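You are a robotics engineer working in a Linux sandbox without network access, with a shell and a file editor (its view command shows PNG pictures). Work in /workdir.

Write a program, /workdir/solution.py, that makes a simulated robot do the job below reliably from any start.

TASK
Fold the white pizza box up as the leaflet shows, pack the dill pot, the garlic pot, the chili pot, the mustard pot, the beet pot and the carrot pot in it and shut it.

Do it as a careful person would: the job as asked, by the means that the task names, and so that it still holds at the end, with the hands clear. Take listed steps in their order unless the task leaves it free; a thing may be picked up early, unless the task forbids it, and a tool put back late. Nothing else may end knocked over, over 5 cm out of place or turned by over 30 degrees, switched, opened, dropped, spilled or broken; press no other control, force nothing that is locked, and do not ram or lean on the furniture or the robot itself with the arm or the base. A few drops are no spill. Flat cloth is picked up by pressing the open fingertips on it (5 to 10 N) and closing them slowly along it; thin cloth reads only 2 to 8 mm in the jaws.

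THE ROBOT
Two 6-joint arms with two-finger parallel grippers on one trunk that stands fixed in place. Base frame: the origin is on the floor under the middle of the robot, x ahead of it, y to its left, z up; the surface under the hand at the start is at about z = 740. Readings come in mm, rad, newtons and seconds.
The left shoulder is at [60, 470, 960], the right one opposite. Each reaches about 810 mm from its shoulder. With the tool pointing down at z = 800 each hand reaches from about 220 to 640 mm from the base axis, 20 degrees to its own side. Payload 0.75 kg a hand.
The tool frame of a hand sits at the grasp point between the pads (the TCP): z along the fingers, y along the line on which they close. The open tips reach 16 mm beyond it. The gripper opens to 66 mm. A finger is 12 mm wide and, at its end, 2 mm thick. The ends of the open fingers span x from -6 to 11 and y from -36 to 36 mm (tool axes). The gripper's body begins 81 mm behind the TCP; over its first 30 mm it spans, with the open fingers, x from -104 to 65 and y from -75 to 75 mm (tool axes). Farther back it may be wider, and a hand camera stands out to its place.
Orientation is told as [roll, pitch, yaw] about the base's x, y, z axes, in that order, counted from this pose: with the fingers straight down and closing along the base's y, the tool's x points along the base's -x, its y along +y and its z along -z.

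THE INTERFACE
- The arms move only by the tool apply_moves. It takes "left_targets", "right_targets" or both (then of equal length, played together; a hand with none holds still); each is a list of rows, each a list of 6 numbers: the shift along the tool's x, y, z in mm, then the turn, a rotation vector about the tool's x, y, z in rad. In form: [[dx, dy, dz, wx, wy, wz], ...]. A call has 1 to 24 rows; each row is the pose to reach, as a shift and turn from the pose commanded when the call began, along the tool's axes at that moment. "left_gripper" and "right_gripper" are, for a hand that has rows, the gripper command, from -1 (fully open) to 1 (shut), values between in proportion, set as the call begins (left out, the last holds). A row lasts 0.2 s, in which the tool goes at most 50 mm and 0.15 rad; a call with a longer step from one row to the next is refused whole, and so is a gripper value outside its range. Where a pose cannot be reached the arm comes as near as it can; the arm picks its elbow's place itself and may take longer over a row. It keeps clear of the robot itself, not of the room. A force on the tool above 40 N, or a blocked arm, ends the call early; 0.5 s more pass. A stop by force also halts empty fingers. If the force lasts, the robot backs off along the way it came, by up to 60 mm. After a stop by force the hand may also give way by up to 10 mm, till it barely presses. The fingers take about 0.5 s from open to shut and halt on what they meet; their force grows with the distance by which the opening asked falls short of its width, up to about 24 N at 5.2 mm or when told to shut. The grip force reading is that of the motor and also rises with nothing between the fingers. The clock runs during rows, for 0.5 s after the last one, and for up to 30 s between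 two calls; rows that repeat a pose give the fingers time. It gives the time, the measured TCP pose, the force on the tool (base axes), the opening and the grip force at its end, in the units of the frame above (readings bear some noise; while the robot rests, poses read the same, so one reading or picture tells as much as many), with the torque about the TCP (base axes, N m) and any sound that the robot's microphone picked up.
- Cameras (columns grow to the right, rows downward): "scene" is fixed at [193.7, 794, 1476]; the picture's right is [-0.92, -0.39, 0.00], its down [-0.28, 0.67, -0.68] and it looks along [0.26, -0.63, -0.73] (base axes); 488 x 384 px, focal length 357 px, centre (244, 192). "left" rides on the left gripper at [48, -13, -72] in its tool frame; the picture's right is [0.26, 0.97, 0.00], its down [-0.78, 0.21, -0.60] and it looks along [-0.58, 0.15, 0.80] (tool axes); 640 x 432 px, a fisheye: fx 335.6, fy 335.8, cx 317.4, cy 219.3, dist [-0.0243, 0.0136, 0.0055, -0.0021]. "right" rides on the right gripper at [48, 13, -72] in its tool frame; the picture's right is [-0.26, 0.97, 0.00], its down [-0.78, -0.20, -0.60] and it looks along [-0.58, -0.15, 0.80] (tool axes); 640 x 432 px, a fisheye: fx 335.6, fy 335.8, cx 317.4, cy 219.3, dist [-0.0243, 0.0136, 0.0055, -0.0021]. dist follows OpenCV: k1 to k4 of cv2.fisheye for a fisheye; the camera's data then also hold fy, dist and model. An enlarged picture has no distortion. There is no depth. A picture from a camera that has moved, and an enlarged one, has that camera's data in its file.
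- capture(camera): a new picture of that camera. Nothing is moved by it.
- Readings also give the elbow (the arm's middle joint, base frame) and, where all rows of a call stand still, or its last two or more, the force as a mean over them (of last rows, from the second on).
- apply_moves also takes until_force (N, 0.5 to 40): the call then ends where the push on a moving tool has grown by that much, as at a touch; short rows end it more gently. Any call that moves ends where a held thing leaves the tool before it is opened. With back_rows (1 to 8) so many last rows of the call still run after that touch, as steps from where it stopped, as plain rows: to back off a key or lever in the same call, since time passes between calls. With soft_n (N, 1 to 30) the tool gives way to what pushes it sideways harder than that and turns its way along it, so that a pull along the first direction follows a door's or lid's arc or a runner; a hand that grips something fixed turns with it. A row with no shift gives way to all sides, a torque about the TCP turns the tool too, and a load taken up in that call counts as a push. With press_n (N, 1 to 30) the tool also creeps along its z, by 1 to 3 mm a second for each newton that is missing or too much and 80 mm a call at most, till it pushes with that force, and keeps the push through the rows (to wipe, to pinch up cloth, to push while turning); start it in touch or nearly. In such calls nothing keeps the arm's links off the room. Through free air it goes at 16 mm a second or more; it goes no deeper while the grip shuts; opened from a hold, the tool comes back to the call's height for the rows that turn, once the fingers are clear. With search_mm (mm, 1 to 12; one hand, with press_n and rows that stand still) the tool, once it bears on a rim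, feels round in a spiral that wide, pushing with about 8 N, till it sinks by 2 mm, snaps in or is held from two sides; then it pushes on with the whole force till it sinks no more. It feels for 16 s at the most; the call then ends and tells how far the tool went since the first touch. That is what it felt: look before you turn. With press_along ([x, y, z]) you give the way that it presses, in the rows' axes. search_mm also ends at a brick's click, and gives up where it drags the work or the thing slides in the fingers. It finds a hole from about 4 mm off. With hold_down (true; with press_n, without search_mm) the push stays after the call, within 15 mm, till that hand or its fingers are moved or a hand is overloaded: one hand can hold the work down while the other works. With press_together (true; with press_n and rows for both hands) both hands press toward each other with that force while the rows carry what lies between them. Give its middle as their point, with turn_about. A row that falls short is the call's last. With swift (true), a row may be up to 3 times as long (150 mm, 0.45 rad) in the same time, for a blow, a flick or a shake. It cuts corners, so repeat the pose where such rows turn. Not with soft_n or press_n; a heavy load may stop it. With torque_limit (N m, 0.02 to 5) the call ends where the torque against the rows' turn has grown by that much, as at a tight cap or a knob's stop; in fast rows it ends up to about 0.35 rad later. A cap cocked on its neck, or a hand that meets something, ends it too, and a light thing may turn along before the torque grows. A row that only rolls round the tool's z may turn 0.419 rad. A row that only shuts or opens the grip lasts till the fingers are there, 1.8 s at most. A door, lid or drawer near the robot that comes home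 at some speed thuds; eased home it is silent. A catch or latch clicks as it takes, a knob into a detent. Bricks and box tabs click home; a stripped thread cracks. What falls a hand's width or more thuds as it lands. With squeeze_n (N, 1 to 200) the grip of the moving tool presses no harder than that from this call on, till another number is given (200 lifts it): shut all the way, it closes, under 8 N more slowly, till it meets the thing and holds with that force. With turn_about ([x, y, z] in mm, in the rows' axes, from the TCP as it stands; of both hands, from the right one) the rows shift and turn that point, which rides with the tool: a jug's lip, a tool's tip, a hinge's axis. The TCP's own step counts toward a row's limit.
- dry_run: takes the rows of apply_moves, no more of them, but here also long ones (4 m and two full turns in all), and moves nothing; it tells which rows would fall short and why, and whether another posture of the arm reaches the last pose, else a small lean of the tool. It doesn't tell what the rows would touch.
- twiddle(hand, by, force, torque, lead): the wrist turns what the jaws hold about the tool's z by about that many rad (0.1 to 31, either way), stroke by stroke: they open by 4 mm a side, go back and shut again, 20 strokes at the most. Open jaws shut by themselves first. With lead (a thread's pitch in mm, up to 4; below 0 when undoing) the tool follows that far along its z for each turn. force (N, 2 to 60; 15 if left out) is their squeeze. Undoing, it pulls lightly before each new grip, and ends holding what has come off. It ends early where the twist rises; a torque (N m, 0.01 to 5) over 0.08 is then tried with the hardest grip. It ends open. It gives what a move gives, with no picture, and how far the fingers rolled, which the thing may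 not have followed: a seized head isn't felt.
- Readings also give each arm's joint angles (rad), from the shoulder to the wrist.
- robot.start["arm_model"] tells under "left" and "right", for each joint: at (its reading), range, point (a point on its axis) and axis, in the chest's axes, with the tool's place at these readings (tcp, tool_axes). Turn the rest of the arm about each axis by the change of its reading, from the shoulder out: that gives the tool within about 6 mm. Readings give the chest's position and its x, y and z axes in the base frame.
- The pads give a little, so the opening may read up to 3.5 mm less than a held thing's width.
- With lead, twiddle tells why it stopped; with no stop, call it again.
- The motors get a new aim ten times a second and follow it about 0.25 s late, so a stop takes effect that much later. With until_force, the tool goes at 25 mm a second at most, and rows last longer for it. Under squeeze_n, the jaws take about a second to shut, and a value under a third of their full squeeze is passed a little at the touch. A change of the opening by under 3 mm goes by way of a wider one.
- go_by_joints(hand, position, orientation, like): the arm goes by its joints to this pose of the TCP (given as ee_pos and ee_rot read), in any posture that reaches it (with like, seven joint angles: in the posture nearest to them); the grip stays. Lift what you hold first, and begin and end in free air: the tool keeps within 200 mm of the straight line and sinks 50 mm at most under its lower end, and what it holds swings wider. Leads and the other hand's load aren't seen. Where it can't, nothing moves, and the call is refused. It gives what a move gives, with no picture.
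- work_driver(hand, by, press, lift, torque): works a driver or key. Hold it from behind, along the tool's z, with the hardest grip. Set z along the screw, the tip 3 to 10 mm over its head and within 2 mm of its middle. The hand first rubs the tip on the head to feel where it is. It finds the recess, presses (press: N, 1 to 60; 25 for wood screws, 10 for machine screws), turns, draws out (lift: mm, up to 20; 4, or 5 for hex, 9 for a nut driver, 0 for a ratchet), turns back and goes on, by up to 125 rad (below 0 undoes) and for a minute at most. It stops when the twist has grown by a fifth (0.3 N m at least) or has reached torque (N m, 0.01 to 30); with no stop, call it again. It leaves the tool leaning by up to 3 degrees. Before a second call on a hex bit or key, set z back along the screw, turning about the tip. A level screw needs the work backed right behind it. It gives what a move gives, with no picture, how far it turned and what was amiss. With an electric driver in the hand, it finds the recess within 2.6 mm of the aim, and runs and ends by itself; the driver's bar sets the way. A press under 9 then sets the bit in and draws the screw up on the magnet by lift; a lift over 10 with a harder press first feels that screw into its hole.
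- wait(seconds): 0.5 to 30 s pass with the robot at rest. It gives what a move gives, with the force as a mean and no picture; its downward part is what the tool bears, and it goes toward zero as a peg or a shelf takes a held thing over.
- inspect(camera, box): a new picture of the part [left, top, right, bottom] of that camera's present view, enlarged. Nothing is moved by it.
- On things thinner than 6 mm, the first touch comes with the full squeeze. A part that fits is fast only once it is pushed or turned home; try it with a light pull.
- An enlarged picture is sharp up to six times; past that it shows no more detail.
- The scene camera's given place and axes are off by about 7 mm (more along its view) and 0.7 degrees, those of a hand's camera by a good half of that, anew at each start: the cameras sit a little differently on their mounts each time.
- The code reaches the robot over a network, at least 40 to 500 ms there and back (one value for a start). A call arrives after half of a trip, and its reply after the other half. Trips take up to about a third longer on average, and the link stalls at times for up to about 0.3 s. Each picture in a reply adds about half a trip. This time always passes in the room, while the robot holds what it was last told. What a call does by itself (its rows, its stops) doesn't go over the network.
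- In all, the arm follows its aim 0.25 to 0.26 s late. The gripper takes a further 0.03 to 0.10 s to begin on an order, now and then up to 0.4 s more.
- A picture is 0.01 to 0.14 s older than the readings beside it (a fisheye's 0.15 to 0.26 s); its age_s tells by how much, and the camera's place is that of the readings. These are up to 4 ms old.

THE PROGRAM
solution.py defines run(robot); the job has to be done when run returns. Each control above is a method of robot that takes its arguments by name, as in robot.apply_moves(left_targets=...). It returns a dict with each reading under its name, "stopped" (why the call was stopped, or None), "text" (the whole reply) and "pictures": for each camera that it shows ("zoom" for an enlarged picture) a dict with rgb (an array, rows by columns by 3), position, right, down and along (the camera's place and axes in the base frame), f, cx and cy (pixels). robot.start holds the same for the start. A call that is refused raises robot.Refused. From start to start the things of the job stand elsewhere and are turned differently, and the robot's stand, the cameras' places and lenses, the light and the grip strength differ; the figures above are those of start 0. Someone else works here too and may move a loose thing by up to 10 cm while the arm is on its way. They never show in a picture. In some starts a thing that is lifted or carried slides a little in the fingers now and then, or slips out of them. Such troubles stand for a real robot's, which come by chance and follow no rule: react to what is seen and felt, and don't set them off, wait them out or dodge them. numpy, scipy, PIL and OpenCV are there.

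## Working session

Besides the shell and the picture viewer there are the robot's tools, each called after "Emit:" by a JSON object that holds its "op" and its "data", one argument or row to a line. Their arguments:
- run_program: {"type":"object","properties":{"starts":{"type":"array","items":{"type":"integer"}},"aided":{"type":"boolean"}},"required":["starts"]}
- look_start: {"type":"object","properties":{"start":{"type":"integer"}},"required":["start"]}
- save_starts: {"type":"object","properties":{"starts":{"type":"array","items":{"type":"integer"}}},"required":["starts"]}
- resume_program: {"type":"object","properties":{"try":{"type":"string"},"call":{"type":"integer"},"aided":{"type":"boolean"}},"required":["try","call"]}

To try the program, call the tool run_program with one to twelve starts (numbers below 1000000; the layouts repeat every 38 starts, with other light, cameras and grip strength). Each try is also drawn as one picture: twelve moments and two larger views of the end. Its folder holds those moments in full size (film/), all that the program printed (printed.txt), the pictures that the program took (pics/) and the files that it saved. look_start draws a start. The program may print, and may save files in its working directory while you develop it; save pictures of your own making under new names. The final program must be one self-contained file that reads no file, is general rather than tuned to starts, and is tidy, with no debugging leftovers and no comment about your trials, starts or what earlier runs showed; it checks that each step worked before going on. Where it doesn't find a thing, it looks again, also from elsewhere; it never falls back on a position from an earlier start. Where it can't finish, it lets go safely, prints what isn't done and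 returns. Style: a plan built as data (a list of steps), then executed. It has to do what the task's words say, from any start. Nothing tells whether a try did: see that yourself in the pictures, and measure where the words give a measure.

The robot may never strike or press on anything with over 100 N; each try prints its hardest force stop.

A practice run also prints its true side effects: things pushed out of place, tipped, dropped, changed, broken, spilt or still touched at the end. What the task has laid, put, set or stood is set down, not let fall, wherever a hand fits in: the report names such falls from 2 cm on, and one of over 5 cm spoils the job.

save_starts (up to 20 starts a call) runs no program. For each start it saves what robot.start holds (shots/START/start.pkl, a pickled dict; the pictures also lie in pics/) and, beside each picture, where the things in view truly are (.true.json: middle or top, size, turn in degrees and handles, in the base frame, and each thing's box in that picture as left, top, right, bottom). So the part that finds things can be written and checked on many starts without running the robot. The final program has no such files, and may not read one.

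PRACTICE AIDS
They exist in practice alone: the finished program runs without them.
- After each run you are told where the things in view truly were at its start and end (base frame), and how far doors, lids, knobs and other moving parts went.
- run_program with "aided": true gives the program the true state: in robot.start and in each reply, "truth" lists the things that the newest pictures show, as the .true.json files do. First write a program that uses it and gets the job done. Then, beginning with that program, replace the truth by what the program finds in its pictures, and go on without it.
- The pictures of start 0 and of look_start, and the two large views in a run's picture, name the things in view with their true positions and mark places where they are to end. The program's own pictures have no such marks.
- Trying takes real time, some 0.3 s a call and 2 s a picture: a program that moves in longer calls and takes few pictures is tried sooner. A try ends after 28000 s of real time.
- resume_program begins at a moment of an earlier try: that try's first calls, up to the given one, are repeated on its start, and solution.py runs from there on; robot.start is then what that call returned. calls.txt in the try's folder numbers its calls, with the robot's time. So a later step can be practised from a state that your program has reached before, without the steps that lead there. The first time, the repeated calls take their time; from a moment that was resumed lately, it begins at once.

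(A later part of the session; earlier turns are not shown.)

```bash
cd /workdir; cat src/1_base.py src/4_arms.py
```

```text
"""Fold a pizza box from its flat blank, pack the six pots in it and shut the lid.

Lengths are in mm. Angles are in degrees, except for joints and rotation vectors. The box frame lies in the middle of
the base, with X toward the right side wall, Y toward the lid and Z up from the table.
"""
from collections import namedtuple
from itertools import product

import cv2
import numpy as np
from scipy import ndimage
from scipy.optimize import least_squares
from scipy.spatial.transform import Rotation


class Trouble(Exception):
    """Something did not go as planned; the step is tried again."""


# ---------------------------------------------------------------------------------------------------------- geometry

def vec(*v):
    return np.array(v, float)


def sin(deg):
    return np.sin(np.radians(deg))


def cos(deg):
    return np.cos(np.radians(deg))


def norm(v):
    return np.linalg.norm(v, axis=-1)


def rot(v):
    return cv2.Rodrigues(np.asarray(v, float))[0]


def log_rot(R):
    return Rotation.from_matrix(R).as_rotvec()


def rot_x(deg):
    return rot([np.radians(deg), 0, 0])


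def rot_y(deg):
    return rot([0, np.radians(deg), 0])


def rot_z(deg):
    return rot([0, 0, np.radians(deg)])


def level(deg):
    """Unit vector in the x-y plane."""
    return vec(cos(deg), sin(deg), 0)


def rising(deg):
    """Unit vector in the x-z plane."""
    return vec(cos(deg), 0, sin(deg))


def bearing(v):
    return np.degrees(np.arctan2(v[1], v[0]))


UP = vec(0, 0, 1)
TABLE = 740.0

# --------------------------------------------------------------------------------------------------------- the robot

SHOULDER = {'left': vec(60, 470, 960), 'right': vec(60, -470, 960)}
UPPER_ARM, FOREARM, HAND, ELBOW_OFFSET = 305.94, 300.0, 199.7, 0.1974
JOINT_LOW = vec(-3.05, -1.815, 0.035, -3.05, -1.83, -3.05)
JOINT_HIGH = vec(3.05, 1.2217, 3.106, 3.05, 2.199, 3.05)
STIFFNESS = vec(65, 250, 200, 90, 120, 10)  # N m / rad
POINTING_DOWN = np.diag([-1.0, 1, -1])
TIP = vec(4.3, 0, 16.3)  # between the fingertips, in the tool frame
CAMERA_AT = vec(48.4, -12.9, -72.2)
CAMERA_AXES = np.array([[.2565, .9665, 0], [-.7758, .2059, -.5965], [-.5765, .153, .8026]]).T
MOUNT = {'left': (CAMERA_AT, CAMERA_AXES),
         'right': (CAMERA_AT * [1, -1, 1], np.diag([1, -1, 1]) @ CAMERA_AXES @ np.diag([-1, 1, 1]))}
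HULL = np.array([(x, s * y, z) for s in (1, -1) for x, y, z in
                 ((-130, 30, -120), (65, 25, -72), (20, 75, -81), (-20, 75, -81), (0, 35, -200))], float)
BALLS = np.array([(3, 0, 5, 9), (5, 0, -20, 19), (5, 0, -50, 30), (0, 52, -96, 26), (0, -52, -96, 26),
                  (0, 0, -100, 35), (52, 0, -78, 24), (-60, 0, -108, 34), (-105, 0, -118, 32), (0, 0, -150, 42),
                  (0, 0, -200, 45)], float)


def tool(heading, tilt=0, spin=0):
    """Tool axes with the fingers down, then tilted toward `heading`, where the camera also looks."""
    return rot_z(heading) @ rot_y(-tilt) @ POINTING_DOWN @ rot_z(spin)


def forward(side, q):
    """Tool position and axes, and a point on each joint's axis and that axis."""
    s = -1 if side == 'left' else 1
    a = rot([0, 0, s * q[0]])
    b = a @ rot([0, q[1], 0])
    c = b @ rot([0, q[2], 0])
    d = c @ rot([0, 0, s * q[3]])
    e = d @ rot([0, q[4], 0])
    f = e @ rot([0, 0, s * q[5]])
    shoulder = SHOULDER[side]
    elbow = shoulder + b @ rising(90 - np.degrees(ELBOW_OFFSET)) * UPPER_ARM
    wrist = elbow + c[:, 2] * FOREARM
    return (wrist + f[:, 2] * HAND, f, [shoulder, shoulder, elbow, wrist, wrist, wrist],
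            [s * a[:, 2], a[:, 1], b[:, 1], s * c[:, 2], d[:, 1], s * e[:, 2]])


def inverse(side, p, R):
    """Joint angles for a tool pose, or None out of reach."""
    s = -1 if side == 'left' else 1
    w = p - R[:, 2] * HAND - SHOULDER[side]
    d = norm(w)
    if not 60 < d < UPPER_ARM + FOREARM - 1:
        return None
    turn, lean = np.arctan2(w[1], w[0]), np.arctan2(np.hypot(w[0], w[1]), w[2])
    upper = lean - np.arccos((UPPER_ARM ** 2 + d * d - FOREARM ** 2) / (2 * UPPER_ARM * d)) - ELBOW_OFFSET
    fore = lean + np.arccos((FOREARM ** 2 + d * d - UPPER_ARM ** 2) / (2 * FOREARM * d))
    m = (rot([0, 0, turn]) @ rot([0, fore, 0])).T @ R
    return vec(s * turn, upper, fore - upper, s * np.arctan2(m[1, 2], m[0, 2]), np.arccos(np.clip(m[2, 2], -1, 1)),
               s * np.arctan2(m[2, 1], -m[2, 0]))


def room(side, p, R):
    """How freely an arm takes a pose: 1 or more is free, below 0 is impossible."""
    reach = (UPPER_ARM + FOREARM - 4 - norm(p - R[:, 2] * HAND - SHOULDER[side])) / 30
    q = inverse(side, p, R) if reach > 0 else None
    if q is None:
        return min(reach, 0) - .1
    hull = p + HULL @ R.T
    trunk = np.maximum(hull[:, 0] - 180, hull[:, 2] - 900).min()
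    return min(reach, trunk / 15, min((q - JOINT_LOW).min(), (JOINT_HIGH - q).min(), q[4] - .15) / .15)


def balls(side, p, R):
    """The hand and forearm as spheres (x, y, z, radius)."""
    elbow, wrist = forward(side, inverse(side, p, R))[2][2:4]
    return np.r_[np.c_[p + BALLS[:, :3] @ R.T, BALLS[:, 3]], np.c_[np.linspace(wrist, elbow, 6), np.full(6, 42)]]


def gap(a, b):
    return (norm(a[:, None, :3] - b[None, :, :3]) - a[:, None, 3] - b[None, :, 3]).min()


# ---------------------------------------------------------------------------------------------------------- the arms

class Arm:
    """One arm. It corrects for the joints' offsets, friction and softness."""

    def __init__(self, bot, side):
        self.bot, self.side = bot, side
        self.offsets, self.mount = np.zeros(6), MOUNT[side]
        self.lag_up = np.radians([.12, .6, .55, .1, .35, .15])
        self.lag_down = np.radians([.12, 1.15, .5, .25, .45, .15])
        self.aim = self.travel = None
        self.command, self.direction, self.adrift = self.reading(), np.zeros(6), False

    def rebase(self):
        """After a stop the robot counts from where the tool stands."""
        self.command, self.direction, self.adrift = self.reading(), np.zeros(6), True

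    def value(self, name):
        return np.array(self.bot.last[f'{self.side}_{name}'])

    def reading(self):
        return self.value('ee_pos'), Rotation.from_euler('xyz', self.value('ee_rot')).as_matrix() @ POINTING_DOWN

    def opening(self):
        return float(self.value('opening'))

    def grip_force(self):
        return float(self.value('gripper_force'))

    def pressing(self):
        return self.value('contact_force')[2]

    def joints(self):
        told, solved = np.delete(self.value('joint angles'), 2), inverse(self.side, *self.reading())
        return told if solved is None or abs(solved - told).max() > .02 else (told + solved) / 2

    def pose(self):
        return forward(self.side, self.joints() + self.offsets)[:2]

    def tip(self, finger=0):
        p, R = self.pose()
        return p + R @ (TIP + [0, finger * self.opening() / 2, 0])

    def solve(self, p, R):
        q = inverse(self.side, p, R)
        if q is None or (q - self.offsets > JOINT_HIGH - .005).any() or (q - self.offsets < JOINT_LOW).any():
            raise Trouble(f'the {self.side} hand cannot reach there')
        return q - self.offsets

    def joint_path(self, start, way, step, turn, by_joints):
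        path = []
        for (p0, R0), (p1, R1) in zip([start] + way, way):
            if by_joints:
                q0, q1 = self.solve(p0, R0), self.solve(p1, R1)
                n = max(abs(q1 - q0) @ [600, 600, 450, 0, 200, 0] / step, abs(q1 - q0).max() / turn)
                path += list(np.linspace(q0, q1, int(n) + 2)[1:])
            else:
                w = log_rot(R0.T @ R1)
                n = max(1, int(np.ceil(max(norm(p1 - p0) / step, norm(w) / turn))))
                path += [self.solve(p0 + (p1 - p0) * i / n, R0 @ rot(w * i / n)) for i in range(1, n + 1)]
        return path

    def go(self, *way, width=None, step=35, turn=.13, by_joints=False, mode='fresh', push=None, finger=0, **options):
        """Move through poses. `push` is a force for a fingertip to exert.

        Mode 'fresh' starts from the measured pose and 'free' also learns the friction. 'track' goes on from the last
        aim, and 'hold' does so without changing the allowance for friction.
        """
        fresh = mode in ('fresh', 'free')
        start = self.pose() if fresh else self.aim
        q = self.joints() if fresh else self.solve(*start)
        path = self.joint_path(start, list(way), step, turn, by_joints)
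        self.aim, self.travel = way[-1], path[-1] - (path[-3] if len(path) > 2 else self.joints())
        poses = []
        for goal in path:
            moving = (abs(goal - q) > (.0007 if fresh else .002)) & (mode != 'hold')
            self.direction, q = np.where(moving, np.sign(goal - q), self.direction), np.where(moving, goal, q)
            command = goal + self.lag_up * (self.direction > 0) - self.lag_down * (self.direction < 0)
            if push is not None:
                p, R, points, axes = forward(self.side, goal)
                tip = p + R @ (TIP + [0, finger * self.opening() / 2, 0])
                command += (np.cross(tip - np.array(points), push) * axes).sum(1) / 1000 / STIFFNESS
            command = np.clip(command, JOINT_LOW + .002, JOINT_HIGH - .002)
            command[2] = max(command[2], .21)
            poses.append(forward(self.side, command)[:2])
        stop = self.send(poses, width, **options)
        if mode == 'free' and not stop:
            self.learn()
        return stop

    def send(self, poses, width=None, **options):
        """Play commanded poses, with the jaws told to `width`. Returns why the robot stopped early, if it did."""
        rows = []
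        for (p0, R0), (p1, R1) in zip([self.command] + poses, poses):
            w = log_rot(R0.T @ R1)
            n = int(max(norm(p1 - p0) / 48, norm(w) / .145)) + 1
            rows += [(p0 + (p1 - p0) * i / n, R0 @ rot(w * i / n)) for i in range(1, n + 1)]
        if width is not None:
            options[f'{self.side}_gripper'] = float(np.clip(1 - width / 33, -1, 1))
        for first in range(0, len(rows), 24):
            part, (p0, R0) = rows[first:first + 24], self.command
            options[f'{self.side}_targets'] = [[*(R0.T @ (p - p0)), *log_rot(R0.T @ R)] for p, R in part]
            reply = self.bot.last = self.bot.robot.apply_moves(**options)
            self.command = part[-1]
            if reply['stopped'] or 'out of reach' in reply['text']:
                for arm in (self.bot.left, self.bot.right) if reply['stopped'] else (self,):
                    arm.rebase()
                if 'would meet' in reply['text']:
                    raise Trouble('the robot is in its own way')
                return reply['stopped'] or 'out of reach'
        return None

    def learn(self):
        """Update how far each joint trails its command."""
        command = inverse(self.side, *self.command)
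        if command is not None:
            lag = command - self.joints()
            self.lag_up += .4 * (self.travel > .01) * (np.clip(lag, -.01, .035) - self.lag_up)
            self.lag_down += .4 * (self.travel < -.01) * (np.clip(-lag, -.01, .035) - self.lag_down)

    def to(self, *way, within=.7, tries=4, **options):
        """Move through free air and correct until the tool is at the last pose."""
        if self.go(*way, mode='free', **options):
            raise Trouble(f'the {self.side} hand met something')
        p, R = way[-1]
        goal = self.solve(p, R)
        for _ in range(tries):
            now, axes = self.pose()
            command = inverse(self.side, *self.command)
            if command is None or (norm(now - p) < within and norm(log_rot(axes @ R.T)) < .008):
                return
            error = goal - self.joints()
            off = abs(error) > [.0008, .0008, .001, .003, .002, .004]
            reversing = off & (np.sign(error) != self.direction)
            lag = .85 * np.where(error > 0, self.lag_up, -self.lag_down)
            command = np.where(reversing, goal + lag, command + off * error)
            self.direction = np.where(off, np.sign(error), self.direction)
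            pose = forward(self.side, np.clip(command, JOINT_LOW, JOINT_HIGH))[:2]
            if norm(pose[0] - self.command[0]) > 45:
                return
            self.send([pose])

    def jaws(self, width, rows=3, **options):
        return self.send([self.command] * rows, width, **options)

    def rise(self, height):
        """Lift the fingertips straight up to at least this height above the table."""
        p, R = self.pose()
        lift = TABLE + height - min(self.tip(1)[2], self.tip(-1)[2])
        if lift > 8:
            inward = level(bearing(SHOULDER[self.side] - p)) * (15 if room(self.side, p + lift * UP, R) < .1 else 0)
            self.go((p + lift * UP + inward, R))

    def swing(self, p, R, **options):
        """Go to a pose in free air by the joints."""
        if self.adrift:
            here, axes = self.command = self.reading()
            self.bot.last = self.bot.robot.go_by_joints(
                hand=self.side, position=here.tolist(), like=self.value('joint angles').tolist(),
                orientation=Rotation.from_matrix(axes @ POINTING_DOWN).as_euler('xyz').tolist())
            self.adrift = False
        if self.go((p, R), by_joints=True, mode='free', **options):
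            raise Trouble(f'the {self.side} hand met something')

    def park(self):
        s = 1 if self.side == 'left' else -1
        p = vec(330, s * 320, TABLE + 280)
        if norm(self.pose()[0] - p) > 30:
            self.rise(75)
            self.swing(p, tool(-s * 20), width=66, squeeze_n=200)

    def camera(self, joints, offsets=None, mount=None):
        p, R = forward(self.side, joints + (self.offsets if offsets is None else offsets))[:2]
        at, axes = mount or self.mount
        return p + R @ at, R @ axes

    def picture(self):
        """A picture from the resting hand, with the corrected camera pose."""
        self.jaws(None, 1)
        pic = Picture(self.bot.robot.capture(camera=self.side)['pictures'][self.side])
        at, axes = MOUNT[self.side]
        R = pic.R @ axes.T
        pic.joints = inverse(self.side, pic.p - R @ at, R)
        pic.p, pic.R = self.camera(pic.joints)
        return pic

    def calibrate(self, views, box, move_box):
        """Fit the joint offsets, the camera mount and maybe the blank's pose to views of the flat blank."""
        views = [(pic, *fit) for pic in views for fit in [fit_flat(pic, box)] if fit]
        if len(views) < 3:
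            raise Trouble(f'the {self.side} camera does not see the blank well enough')
        seen_tips = np.median([find_fingertips(view[0], self.side) for view in views], 0)
        tips = TIP + np.outer([-1, 1] if self.side == 'left' else [1, -1], [0, 32.9, 0])
        spread = vec(1.5, 1, 1, 1.5, 2, 3, 3, 3, 3, .4, .4, .4, *([20, 20, 1.5, 3] if move_box else [.3, .3, .3, .1]))
        at, axes = MOUNT[self.side]

        def unpack(x):
            mount = at + x[6:9], rot(np.radians(x[9:12])) @ axes
            return np.radians(x[:6]), mount, box.centre + x[12:15], box.yaw + x[15]

        def errors(x):
            offsets, mount, centre, yaw = unpack(x)
            out = [x / spread, (views[0][0].project(tips, *mount) - seen_tips).ravel() / .7]
            for pic, model, pixels, outward in views:
                uv = pic.project(centre + model @ rot_z(yaw).T, *self.camera(pic.joints, offsets, mount))
                r = ((uv - pixels) * outward).sum(1)
                out.append(r / (1 + (r / .7) ** 2) ** .25 / 1.2)
            return np.concatenate(out)

        self.offsets, self.mount, centre, yaw = unpack(least_squares(errors, np.zeros(16)).x)
        if move_box:
            box.centre, box.yaw = centre, yaw


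class Bot:
    """The robot and what it knows of the job."""

    def __init__(self, robot):
        self.robot, self.last = robot, robot.start
        self.left, self.right = Arm(self, 'left'), Arm(self, 'right')
        self.box = None
        self.pots = {}
        self.free_to = None  # the y up to which the table is bare beyond the lid
        self.table_views = []
        self.finished = set()

    def wait(self, seconds):
        self.last = self.robot.wait(seconds=seconds)

    def view(self, arm, target, heading=None, height=215):
        """Hold a hand's camera above a point and take a picture."""
        if heading is None:
            heading = bearing(-arm.pose()[1][:, 0])
        home = level(bearing(SHOULDER[arm.side] - target))
        options = []
        for turn, back in product((0, 30, -30, 60, -60, 90, -90, 135, -135, 180), range(0, 330, 15)):
            R = tool(heading + turn)
            p = target + height * UP + 70 * R[:, 0] - R @ arm.mount[0] + back * home
            options.append((abs(turn) + back, p, R))
        for _, p, R in sorted(options, key=lambda option: option[0]):
            if room(arm.side, p, R) > .6 and p[0] > 230:
                arm.rise(75)
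                arm.swing(p, R, width=66, squeeze_n=200)
                return arm.picture()
        raise Trouble('there is no view of that place')

    def look(self, at=(0, 0), moved=(), heading=None, height=215):
        """Update the box's pose and the hinges that `moved`; look from other sides until that is certain."""
        pics = []
        for turn in (0, 90, -90, 180):
            if heading is None:
                heading = bearing(-self.left.pose()[1][:, 0])
            pics.append(self.view(self.left, self.box.at(*at), heading + turn, height + 30 * len(pics)))
            if track(self.box, pics, moved):
                return pics[-1]
        raise Trouble('the box cannot be made out')
```

```bash
cd /workdir; cat src/5_fold.py
```

```text
# ----------------------------------------------------------------------------------------------------------- folding

class Site:
    """A hinge at which the left hand works. Its x axis points across the hinge, toward the flap.

    The inner finger is planted on the card and holds it down while the outer finger works the flap. A pose is given
    by the inner fingertip, the lean that lifts the outer finger, the jaws' width and a swivel about the vertical.
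    """

    STROKE = (((-13, 0, 3), -3, 66), ((-13, 0, 3), 44, 45), ((-40, 0, 3), 30, 20), ((-13, 0, 90), 0, 66))

    def __init__(self, bot, hinge, facing, moved=(), keys=STROKE, flips=(1, -1)):
        self.bot, self.arm, self.box = bot, bot.left, bot.box
        self.hinge, self.facing, self.moved, self.keys, self.flips = hinge, facing, moved, keys, flips
        self.down = self.outward = self.swivel = 0
        self.spot = None
        self.home = self.box.centre.copy()
        self.choose_posture()

    def choose_posture(self):
        """Choose which finger is the inner one and how the tool tilts along the hinge."""
        self.origin, self.axes = self.box.at(*self.hinge), rot_z(self.box.yaw + self.facing)
        options = []
        for self.flip, self.tilt in product(self.flips, (0, 10, -10, 18, -18, 25, -25)):
            free = min(room('left', *self.pose(*key)) for key in self.keys)
            roll = abs(inverse('left', *self.pose(*self.keys[0]))[5]) if free > 0 else 0
            options.append((min(free, 1) - abs(self.tilt) / 40 - roll / 30, free, self.flip, self.tilt))
        _, self.free, self.flip, self.tilt = max(options)

    def look(self, height=215):
        self.bot.look(self.hinge, self.moved, bearing(-self.pose(*self.keys[0])[1][:, 0]), height)
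        self.choose_posture()

    def pose(self, tip, lean, width, swivel=None):
        m = self.axes @ rot_z(self.swivel if swivel is None else swivel) @ rot_y(-lean) @ rot_x(self.tilt)
        across, along = self.flip * m[:, 0], -m[:, 2]
        R = np.c_[np.cross(across, along), across, along]
        corner = 2 * max(0, sin(lean)) + 5.5 * abs(sin(self.tilt))
        return self.origin + self.axes @ vec(*tip) + corner * UP + m[:, 0] * width / 2 - R @ TIP, R

    def tip(self):
        return (self.arm.tip(-self.flip) - self.origin) @ self.axes

    def here(self, z=3):
        return vec(*self.tip()[:2], z)

    def lean(self):
        return np.degrees(np.arcsin(self.flip * self.arm.pose()[1][2, 1]))

    def holding(self):
        return self.arm.grip_force() > 5

    def press(self, tip, lean, width=None, rows=1, mode='track', again=True, pull=0, jaws=None, **options):
        """Move while the inner finger presses down."""
        pose = self.pose(tip, lean, self.arm.opening() if width is None else width)
        for _ in range(3):
            push = pull - self.down * UP - self.outward * self.axes[:, 0]
            stop = self.arm.go(*[pose] * rows, width=jaws, mode=mode, push=push, finger=-self.flip, **options)
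            if not stop or not again:
                return stop
            mode = 'fresh'
            self.down *= .75 if 'force' in stop else 1
        return stop

    def regulate(self, force, gain=.4):
        """Bring the push toward the force wanted."""
        if not self.bot.last['stopped']:
            self.down += gain * (force - self.arm.pressing())
        self.down = np.clip(self.down, force - 9, force + 6)

    def slide_jaws(self, lean, width, force, step=7):
        """Move the outer finger while the inner one stays planted."""
        start = self.arm.opening()
        for w in np.linspace(start, width, max(1, int(np.ceil(abs(width - start) / step))) + 1)[1:]:
            self.regulate(force, .3)
            self.press(self.spot, lean, w, jaws=w)

    def hover(self, tip, lean, width, z=80):
        self.arm.rise(min(z, 80))
        self.arm.swing(*self.pose((tip[0], tip[1], z), lean, width), width=width, squeeze_n=200)

    def plant(self, tip, lean, width, force=9):
        self.spot, self.down, self.outward = vec(*tip), 0, 0
        self.arm.to(self.pose(self.spot + 5 * UP, lean, width), step=15, width=width, squeeze_n=200)
        self.arm.go(self.pose(tip, lean, width), step=2)
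        self.down = .45 * force
        self.press(tip, lean, width, mode='hold')
        if self.tip()[2] > 11:
            raise Trouble('the finger did not come down on the card')

    def leave(self, *way):
        """Lift off through poses given from the planted spot."""
        self.down = 0
        self.arm.go(*[self.pose(self.spot + shift, lean, width) for shift, lean, width in way])

    def stroke(self, angle, inset, width):
        """Squeeze the flap's edge and lean, which breaks its crease.

        Returns True if the edge slid up the outer finger instead; the inner finger then stays planted.
        """
        arm = self.arm
        self.plant((-inset, 0, 3), -2.5, width)
        self.regulate(10)
        self.press((.5 - inset, 0, 3), -2.5, width - 6, 3, 'hold', jaws=width - 12, squeeze_n=7)
        width, tip = arm.opening(), self.here()
        self.down, self.outward = 18, 4
        arm.go(self.pose(tip, -4.4, width), self.pose(tip, -2.4, width), mode='track', finger=-self.flip,
               push=-self.down * UP - self.outward * self.axes[:, 0])
        self.outward = 7
        self.regulate(22)
        self.press(tip, -2.4, width, 3, 'hold', jaws=width - 20, squeeze_n=16)
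        if angle > 14 and arm.opening() < width - 14:
            self.spot, self.down, self.outward = self.here(), min(self.down, 18), 0
            return True
        for lean in (4, 14, 24, 34, 44):
            self.regulate(22)
            if not self.press(self.here(), lean, again=False, turn=.06) and not self.holding():
                break
        if self.holding():
            self.bot.wait(8)
        self.release()
        return False

    def release(self):
        """Open, draw the box back to where it lay and lift off."""
        back = self.spot + (self.home - self.box.centre) @ self.axes
        self.spot, self.down, self.outward, lean = self.here(), min(self.down, 8), 0, self.lean()
        self.press(self.spot, lean, mode='hold')
        self.slide_jaws(lean, 66, 9, 30)
        way = (back - self.here()) * [1, 1, 0]
        if norm(way) > 5:
            self.regulate(9)
            self.press(self.here() + way * min(1, 28 / norm(way)), lean, 66, mode='fresh', step=12,
                       pull=3 * self.axes @ way / norm(way))
        self.spot = self.here()
        self.leave(((0, 0, 12), lean, 66), ((8, 0, 55), 0, 66))

    def lift_flap(self, length):
        """Get the outer finger behind the flap, with the inner one planted at the hinge."""
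        for _ in range(8):
            angle = self.box.total(*self.moved)
            width = min(66, length * cos(max(0, angle - 6)) + 18)
            self.hover((-13, 0), -3, width, 70)
            if angle > 38:
                self.plant((-10, 0, 3), -1, width, 25)
                self.down = 18
                self.slide_jaws(0, width - 14, 18)
                return
            if self.stroke(angle, 13, width):
                return
            self.look()
        raise Trouble('the flap does not come up')

    def clamp(self):
        """Pinch the flap upright and lean it inward."""
        self.press(self.spot, -2, squeeze_n=200)
        if self.arm.opening() > 30:
            self.slide_jaws(-2, 26, 17, 10)
        self.press(self.spot, 8)
        self.slide_jaws(8, 3, 17, 10)
        self.press(self.spot, 8, 2, 2, 'hold', jaws=0)
        for lean in (25, 42):
            self.regulate(16)
            self.press(self.spot, lean, 2, turn=.08)
        self.bot.wait(5)
        self.down = 12
        self.press(self.spot, 4, 2)
        self.slide_jaws(4, 50, 9, 25)
        self.leave(((0, 0, 5), 4, 50))

    def overbend(self, length, angle):
        """Bend the standing flap well past upright, so that it springs back only to about upright."""
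        def width_for(inset):
            return (inset * sin(angle) + 1.5 + 1.5 * cos(angle)) / sin(angle - 28)

        inset = min(40, 59 - length * cos(self.box.total(*self.moved)))
        self.hover((-inset, 0), 1, 66, 70)
        self.plant((-inset, 0, 3), 1, 66, 25)
        self.down = 20
        self.slide_jaws(3, inset + 12, 20, 12)
        self.press(self.spot, 28, turn=.08)
        self.slide_jaws(28, width_for(inset) + 6, 20)
        inset = -self.tip()[0]
        self.slide_jaws(28, width_for(inset) + 1, 20)
        self.bot.wait(15)
        self.down = 8
        self.press(self.spot, 28)
        self.slide_jaws(28, inset + 8, 9, 8)
        self.press(self.spot, 8)
        self.slide_jaws(8, 66, 8, 20)
        self.leave(((0, 0, 77), 8, 66))


Flap = namedtuple('Flap', 'hinge facing length hinges bend stands')
FLAPS = {'left side': Flap((-86.5, 0), 180, 47.9, ('left side',), 152, 82),
         'right side': Flap((86.5, 0), 0, 47.9, ('right side',), 152, 82),
         'inner wall': Flap((0, -144), -90, 47.5, ('wall top', 'inner wall'), 150, 76),
         'left lid wing': Flap((-82.3, 240), 180, 39.5, ('left lid wing',), 135, 62),
         'right lid wing': Flap((82.3, 240), 0, 39.5, ('right lid wing',), 135, 62),
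         'lid flap': Flap((0, 311), 90, 42.3, ('lid flap',), 156, 91)}
SIDES = {'left side': -1, 'right side': 1}
FRONT = ('front wall', 'wall top', 'inner wall')


def flap_site(bot, name):
    flap = FLAPS[name]
    return Site(bot, flap.hinge, flap.facing, flap.hinges)


def stand_flap(bot, name):
    """Fold a flat flap up so that it stays up."""
    flap, site = FLAPS[name], flap_site(bot, name)
    site.look()
    if bot.box.total(*flap.hinges) < 56:
        site.lift_flap(flap.length)
        site.clamp()
        site.look()
    for more in (0, 5, 10):
        angle = bot.box.total(*flap.hinges)
        if not 50 < angle < flap.stands:
            break
        site.overbend(flap.length, flap.bend + more)
        site.look()
    return bot.box.total(*flap.hinges) > flap.stands - 4


def work_pose(bot, reach):
    """Where both hands work well on a box that extends this far toward the lid's end."""
    y = min(np.clip(bot.box.centre[1], 165, 225), bot.free_to - reach)
    return vec(np.interp(y, (105, 165), (374, 403)), y, bot.box.centre[2]), np.interp(y, (105, 165), (-12, -6))


def drag_blank(bot, goal):
    """Press on the flat base and draw it along."""
    site = Site(bot, (0, 20), -90, keys=(((0, 0, 3), 3, 20),))
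    site.hover((0, 0), 3, 20)
    site.plant((0, 0, 3), 3, 20)
    site.regulate(8)
    way = goal - bot.box.centre
    site.press(site.spot + way @ site.axes, 3, 20, mode='fresh', step=12, pull=3 * way / norm(way))
    site.spot = site.here()
    site.leave(((0, 0, 77), 3, 20))
    bot.box.centre = goal
    bot.look()


def move_box(bot, goal, yaw):
    """Pinch a standing side wall and slide the box to a pose."""
    box, arm = bot.box, bot.left
    if norm(goal - box.centre) < 17 and abs(yaw - box.yaw) < 6:
        return
    options = []
    for (name, m), along, heading, tilt in product(SIDES.items(), (0, -45, 45), (90, -90), (0, 12, -12, 24, -24)):
        if box.angle[name] > 60:
            held = vec(m * (86.5 + 24 * cos(box.angle[name])), along, 25)
            way = []
            for u in (0, .5, 1):
                turned = box.yaw + u * (yaw - box.yaw)
                R = tool(turned + heading, tilt)
                way.append((box.centre + u * (goal - box.centre) + rot_z(turned) @ held - R @ TIP, R))
            free = min(room('left', p + lift * UP, R) for p, R in way for lift in (0, 60))
            rolls = [inverse('left', *pose)[5] for pose in way] if free > 0 else [0]
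            if np.ptp(rolls) < 3:
                options.append((min(free, 1) - abs(tilt) / 60 - abs(along) / 200 - abs(rolls[0]) / 30, way))
    way = max(options, key=lambda option: option[0])[1]
    p, R = way[0]
    arm.rise(75)
    arm.swing(p + 55 * UP, R, width=44, squeeze_n=200)
    arm.to(way[0], step=15, within=1.5)
    arm.jaws(0, 4)
    if not 1 < arm.opening() < 8:
        raise Trouble('the side wall is not in the fingers')
    stop = arm.go(*[(p + UP, R) for p, R in way[1:]], step=12, turn=.06)
    if not stop:
        arm.to(way[-1], within=2, tries=1)
        box.centre, box.yaw = goal, yaw
    arm.jaws(30)
    bot.look(moved=tuple(SIDES), height=330 if box.total('back wall', 'lid') > 10 else 215)
    if norm(goal - box.centre) > 20 or abs(yaw - box.yaw) > 8:
        raise Trouble('the box did not follow the hand')


def settle_box(bot, reach=372):
    """Bring the box to its work pose, once a side wall stands."""
    if max(bot.box.angle[name] for name in SIDES) > 60:
        move_box(bot, *work_pose(bot, reach))


def raise_side(bot):
    """Stand up the side wall that is easier to reach among those still down."""
    settle_box(bot)
    todo = [name for name in SIDES if name not in bot.finished]
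    name = max(todo, key=lambda n: min(flap_site(bot, n).free, 1.5) - abs(flap_site(bot, n).tilt) / 20)
    if flap_site(bot, name).free < .7 and len(todo) == 2:
        drag_blank(bot, work_pose(bot, 372)[0])
    if stand_flap(bot, name):
        bot.finished.add(name)
    return name in bot.finished


# Each pass plants the inner finger, then sweeps the outer one round it behind the ear. Points count from the ear's
# hinge, along the unfolded ear and inward; the sweep is given as (angle of the ear, distance from its hinge).
EarPass = namedtuple('EarPass', 'below plant start sweep unwind seconds')
EAR_PASSES = [EarPass(36, (7, 48), (24, -15.8), ((0, 22), (18, 25), (38, 36), (58, 45), (75, 48)), 0, 8),
              EarPass(66, (-23, 23), (40, 5), ((55, 26), (80, 26), (105, 29), (127, 32)), -28, 8),
              EarPass(77, (-41, 27), (25, 25), ((90, 32), (112, 35), (128, 38), (139, 41)), -8, 15)]


def ear_site(bot, side, end, ear_pass):
    """The site of a pass at an ear, where its finger is planted, and the swivel and width along its sweep."""
    m, n = SIDES[f'{side} side'], 1 if end == 'back' else -1
    outer = [vec(*ear_pass.start, 0)] + [r * level(e) + 1.5 * level(e - 90) for e, r in ear_pass.sweep]
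    sweep = [(m * n * bearing(d), min(66, norm(d))) for d in outer - vec(*ear_pass.plant, 0)]
    spot = vec(ear_pass.plant[0], m * n * ear_pass.plant[1], 3)
    keys = [(spot, 2, width, swivel) for swivel, width in sweep]
    return Site(bot, (m * 86.5, n * 88.2), 90 * n, (f'{side} {end} ear', f'{side} side'), keys), spot, sweep


def fold_ear(bot, side, end):
    """Swing an ear in, past square, so that it stays in."""
    settle_box(bot)
    name = f'{side} {end} ear'
    ear_site(bot, side, end, EAR_PASSES[0])[0].look()
    for _ in range(5):
        ear_pass = next((p for p in EAR_PASSES if bot.box.angle[name] < p.below), None)
        if ear_pass is None:
            break
        if ear_site(bot, side, end, ear_pass)[0].free < .35:
            move_box(bot, bot.box.centre + [-20, 0, 0], bot.box.yaw)
        site, spot, sweep = ear_site(bot, side, end, ear_pass)
        site.swivel = sweep[0][0]
        outside = spot + 7 * level(site.swivel)
        site.hover(outside, 1.5, 66)
        bot.left.go(site.pose(outside + 12 * UP, 1.5, 66), step=15)
        site.plant(spot, 1.5, 66, 25)
        site.down = 17
        for site.swivel, width in sweep[1:]:
            lean = np.degrees(1.8 / max(width, 20))
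            site.press(spot, lean, turn=.08)
            site.regulate(19)
            site.press(spot, lean, width, 2, jaws=width)
        bot.wait(ear_pass.seconds)
        site.slide_jaws(5, 26, 14, 20)
        site.swivel += ear_pass.unwind * np.sign(spot[1])
        site.press(spot, 4, 26)
        site.slide_jaws(3, 56, 9, 15)
        site.leave(((0, 0, 77), 3, 56))
        site.look()
    return bot.box.angle[name] > 73


def straighten_sides(bot):
    """Push the side walls upright again where they have sagged outward."""
    for name in SIDES:
        if bot.box.angle[name] < 83:
            site = flap_site(bot, name)
            site.hover((-22, 0), 2, 66, 75)
            site.plant((-22, 0, 3), 2, 66, 20)
            site.down = 12
            site.slide_jaws(9, 22, 12, 15)
            bot.wait(3)
            site.slide_jaws(5, 56, 9, 20)
            site.leave(((0, 0, 75), 5, 56))
            site.look()


def on_inner_wall(box, r):
    """A point on the inner wall's outer face, r from its hinge, in the front wall's site."""
    a, b, c = np.cumsum([box.angle[name] for name in FRONT])
    return 1.5 * UP + 47.9 * rising(a) + 6.8 * rising(b) + r * rising(c) + 1.5 * rising(c - 90)


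def crease_inner_wall(bot):
    settle_box(bot)
    return stand_flap(bot, 'inner wall')


def raise_front(bot):
    """Fold the front wall up against the ears."""
    settle_box(bot)
    box, site = bot.box, Site(bot, (0, -91.7), -90, FRONT)
    site.look()
    for _ in range(6):
        inset = min(14, 63 - max(on_inner_wall(box, 0)[0] + 1, on_inner_wall(box, 45)[0] - 5))
        site.hover((8 - inset, 0), -2.5, 66, 95)
        bot.left.go(site.pose((8 - inset, 0, 45), -2.5, 66), site.pose((-inset, 0, 12), -2.5, 66), step=15)
        if box.angle['front wall'] > 38:
            site.plant((-inset, 0, 3), 0, 66, 25)
            site.down = 16
            break
        if site.stroke(box.angle['front wall'], inset, 66):
            break
        bot.left.rise(95)
        site.look()
    else:
        return False
    site.press(site.spot, -2, squeeze_n=200)
    site.slide_jaws(-2, min(36, bot.left.opening()), 16)
    site.press(site.spot, 40, turn=.08)
    site.slide_jaws(40, 25.3 - .819 * site.tip()[0], 16)
    bot.wait(15)
    site.slide_jaws(40, 66, 9, 12)
    site.leave(((-45, 0, 55), 40, 66), ((-25, 0, 100), 10, 66))
    site.moved = FRONT + tuple(SIDES)
    site.look()
    return box.angle['front wall'] > 42


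def hold_front(bot, left_poses, forces):
    """Press on the top of the front wall with the right fingertips, clear of the left hand in these poses."""
    box, arm = bot.box, bot.right
    others = np.concatenate([balls('left', *pose) for pose in left_poses])
    approach, options = vec(0, -50, 90), []
    for x, turn, tilt, spin in product((-60, -45, 0, 60), range(-40, 21, 15), (40, 50, 58), range(-120, 121, 30)):
        R = tool(box.yaw + 90 + turn, tilt, spin)
        p = box.at(x, -76, 50) - R @ TIP
        free = min(room('right', p, R), room('right', p + approach, R) + .3)
        if free > 0:
            body = balls('right', p, R)
            if (body[1:, 2] - body[1:, 3]).min() > TABLE + 35:
                options.append((min(free, 1) + min(gap(others, body), 45) / 30 - abs(turn) / 200 - abs(tilt - 50) / 100,
                                p, R))
    if not options:
        raise Trouble('the right hand cannot reach the front wall')
    _, p, R = max(options, key=lambda option: option[0])
    arm.swing(p + approach, R, width=0, squeeze_n=200)
    arm.to((p + [0, -25, 40], R), (p + 14 * UP, R), step=20)
    arm.go((p + 3 * UP, R), step=3)
    for force in forces:
        arm.go((p, R), mode='hold', push=-force * UP)


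def free_front(bot):
    p, R = bot.right.pose()
    bot.right.go((p + 10 * UP, R), (p + [0, -25, 35], R), (p + [0, -110, 90], R))
    bot.right.park()


# The inner fingertip (x, z), the lean and the jaws' width while the inner wall is swept over and folded down.
ROLL_OVER = [(-2, 62, 4, 47), (-12, 59, 2, 47), (-22, 57, -2, 46), (-31, 55, -8, 42)]
ROLL_RELIEF = (-31, 62, -18, 38)
ROLL_DOWN = [(-33, 50, -10, 39), (-34, 44, -5, 39), (-34, 37, 0, 38)]
ROLL_PINCH = [(-33, 30, 35), (-31, 24, 31), (-27, 20, 26), (-22, 17, 21), (-18, 16, 15), (-13, 16, 10)]
RELIEVE = True


def front_locked(box):
    return box.angle['front wall'] > 84 and box.total('wall top', 'inner wall') > 168


def roll_front(bot):
    """Roll the inner wall over the ears and press its tabs home."""
    settle_box(bot)
    straighten_sides(bot)
    box, arm = bot.box, bot.left
    keys = ((20, 0, 80), 5, 46), ((-35, 0, 20), 0, 46), ((-31, 0, 62), -18, 38)
    site = Site(bot, (40, -91.7), -90, FRONT, keys, flips=(-1,))
    site.look()
    if front_locked(box):
        return True

    def move(x, z, lean, width):
        return arm.go(site.pose((x, 0, z), lean, width), step=4, width=width)

    start = on_inner_wall(box, 32)
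    site.hover(start + [8, 0, 0], 4, 47, start[2] + 25)
    arm.to(site.pose(start + [4, 0, 2], 4, 47))
    for way in [(start[0] - 9, start[2] - 5, 4, 47)] + [w for w in ROLL_OVER if w[0] < start[0] - 12]:
        move(*way)
    for k in range(4):
        if k or RELIEVE:
            move(*ROLL_RELIEF)
        if not any(move(*way) or arm.pressing() > 11 + 4 * k for way in ROLL_DOWN):
            break
    else:
        raise Trouble('the inner wall jams on the ears')
    squeezed = []
    for x, z, width in ROLL_PINCH:
        site.down = 8
        site.press((x, 0, z), 0, width, 2, jaws=width)
        squeezed.append(arm.grip_force())
        if site.tip()[2] > z + 16 or (width == 21 and sum(squeezed[-3:]) < 9):
            arm.go(site.pose((-45, 0, site.tip()[2] + 4), 0, 66), width=66)
            raise Trouble('the inner wall is not folded down between the fingers')
    arm.jaws(0)
    bot.wait(3)
    arm.jaws(0, 2, squeeze_n=7)
    box.centre = box.centre + site.axes[:, 0] * (site.tip()[0] + 9)
    hold_front(bot, [arm.pose()], (10, 20, 28))
    for width in (9, 11, 13):
        arm.jaws(width)
    free_front(bot)
    site.spot = site.here(site.tip()[2])
    arm.go(*[site.pose(site.spot + [-10, 0, 2], 0, 30)] * 3, width=30, squeeze_n=200)
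    site.leave(((-10, 0, 80), 0, 30))
    site.moved = FRONT + tuple(SIDES)
    site.look()
    return front_locked(box)


def raise_lid_flap(bot, name):
    settle_box(bot)
    return stand_flap(bot, name)


class Lid(Site):
    """The back wall and the lid, which swing about the back wall's hinge from 0 (flat) to 180 (shut)."""

    def __init__(self, bot):
        keys = ((220, 0, 15), 0, 3), ((165, 0, 30), -20, 66), ((108, 0, 200), 50, 3), ((-150, 0, 60), -10, 24)
        super().__init__(bot, (0, 91.6), 90, ('back wall', 'lid'), keys)

    def angle(self):
        back, lid = self.box.angle['back wall'], self.box.total('back wall', 'lid')
        x, _, z = 48.5 * rising(back) + 171 * rising(lid)
        return lid if back > 80 else np.degrees(np.arctan2(z, x))

    def look(self, height=370):
        self.bot.left.rise(height - 110)
        self.bot.look((0, 110), self.moved, bearing(-self.pose(*self.keys[0])[1][:, 0]), height)
        self.choose_posture()

    @staticmethod
    def corner(angle):
        """Where the lid meets its flap."""
        return 1.5 * UP + 48.5 * rising(min(angle, 90)) + 171 * rising(angle)

    def pinching(self, angle):
        """The pose that holds the lid by its flap."""
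        lean = max(0, angle - 7)
        return self.pose(self.corner(angle) + 13 * rising(lean + 90) - [1, 0, 0], lean, 2)

    def pushing(self, angle, away=0, width=66):
        """The pose with the outer finger behind the lid, just short of the corner."""
        lean = np.interp(angle, (130, 180), (-20, -10))
        along = max(angle, 90 + lean)
        tip = self.corner(angle) - 22 * rising(along) + (1.5 + away) * rising(along - 90)
        tip[0] += np.interp(angle, (140, 155, 168, 176), (0, 5, 5, 0))
        tip[2] = max(tip[2], 4)
        return self.pose(tip - width * rising(lean), lean, width)

    def push_to(self, end):
        """Come down behind the lid and swing it forward."""
        start = self.angle()
        p, R = self.pushing(start, 8)
        self.arm.swing(p - 70 * R[:, 2], R, width=66, squeeze_n=200)
        self.arm.to((p, R), step=15, within=2, tries=2)
        if self.arm.go(*[self.pushing(a) for a in np.arange(start, end, 5)], self.pushing(end), step=12):
            raise Trouble('the lid does not swing')


def raise_lid(bot):
    """Break the back wall's and the lid's creases, so that the lid stands open."""
    settle_box(bot, 350)
    arm, lid = bot.left, Lid(bot)
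    bot.look(FLAPS['lid flap'].hinge, ('lid flap',))
    lid.look()
    hold_front(bot, [lid.pinching(58), lid.pushing(130)], (8, 13))
    if lid.angle() < 4:
        lid.hover((205, 0), 0, 30, 75)
        arm.to(lid.pinching(0), step=15)
        arm.jaws(0, 4)
        if not 1 < arm.opening() < 7:
            raise Trouble('the lid flap is not in the fingers')
        if arm.go(*[lid.pinching(a) for a in range(4, 59, 6)], step=15):
            raise Trouble('the lid does not lift')
        bot.wait(6)
        arm.go(*[lid.pinching(a) for a in (50, 42, 34, 28)], step=15)
        arm.jaws(40)
        p, R = arm.pose()
        arm.go((p - 55 * R[:, 2], R), width=66)
        lid.look()
    lid.push_to(130)
    bot.wait(10)
    arm.go(*[lid.pushing(a) for a in range(125, 69, -5)], step=12)
    p, R = arm.pose()
    arm.go((p - 70 * R[:, 2], R), step=12)
    free_front(bot)
    lid.look()
    return lid.angle() > 30


def lid_shut(box):
    return box.angle['back wall'] > 84 and box.angle['lid'] > 84


def shut_lid(bot):
    """Swing the lid down, with its flaps inside the walls, and press it home."""
    arm, lid = bot.left, Lid(bot)
    lid.look()
    hold_front(bot, [lid.pushing(132)], (8, 12))
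    lid.push_to(132)
    arm.go(*[lid.pushing(132, width=24)] * 3, width=24)
    free_front(bot)
    for angle in (140, 148, 155, 160, 164, 168, 172, 176, 180):
        arm.go(lid.pushing(angle, width=24), step=6)
    arm.go(*[lid.pushing(180, width=24)] * 2, mode='hold', push=-10 * UP, finger=lid.flip)
    bot.wait(30)
    p, R = arm.pose()
    for z in (3, 8, 16, 30, 60, 120):
        arm.go((p + z * UP, R), step=6)
    lid.look()
    bot.wait(20)
    lid.look()
    return lid_shut(bot.box)
```

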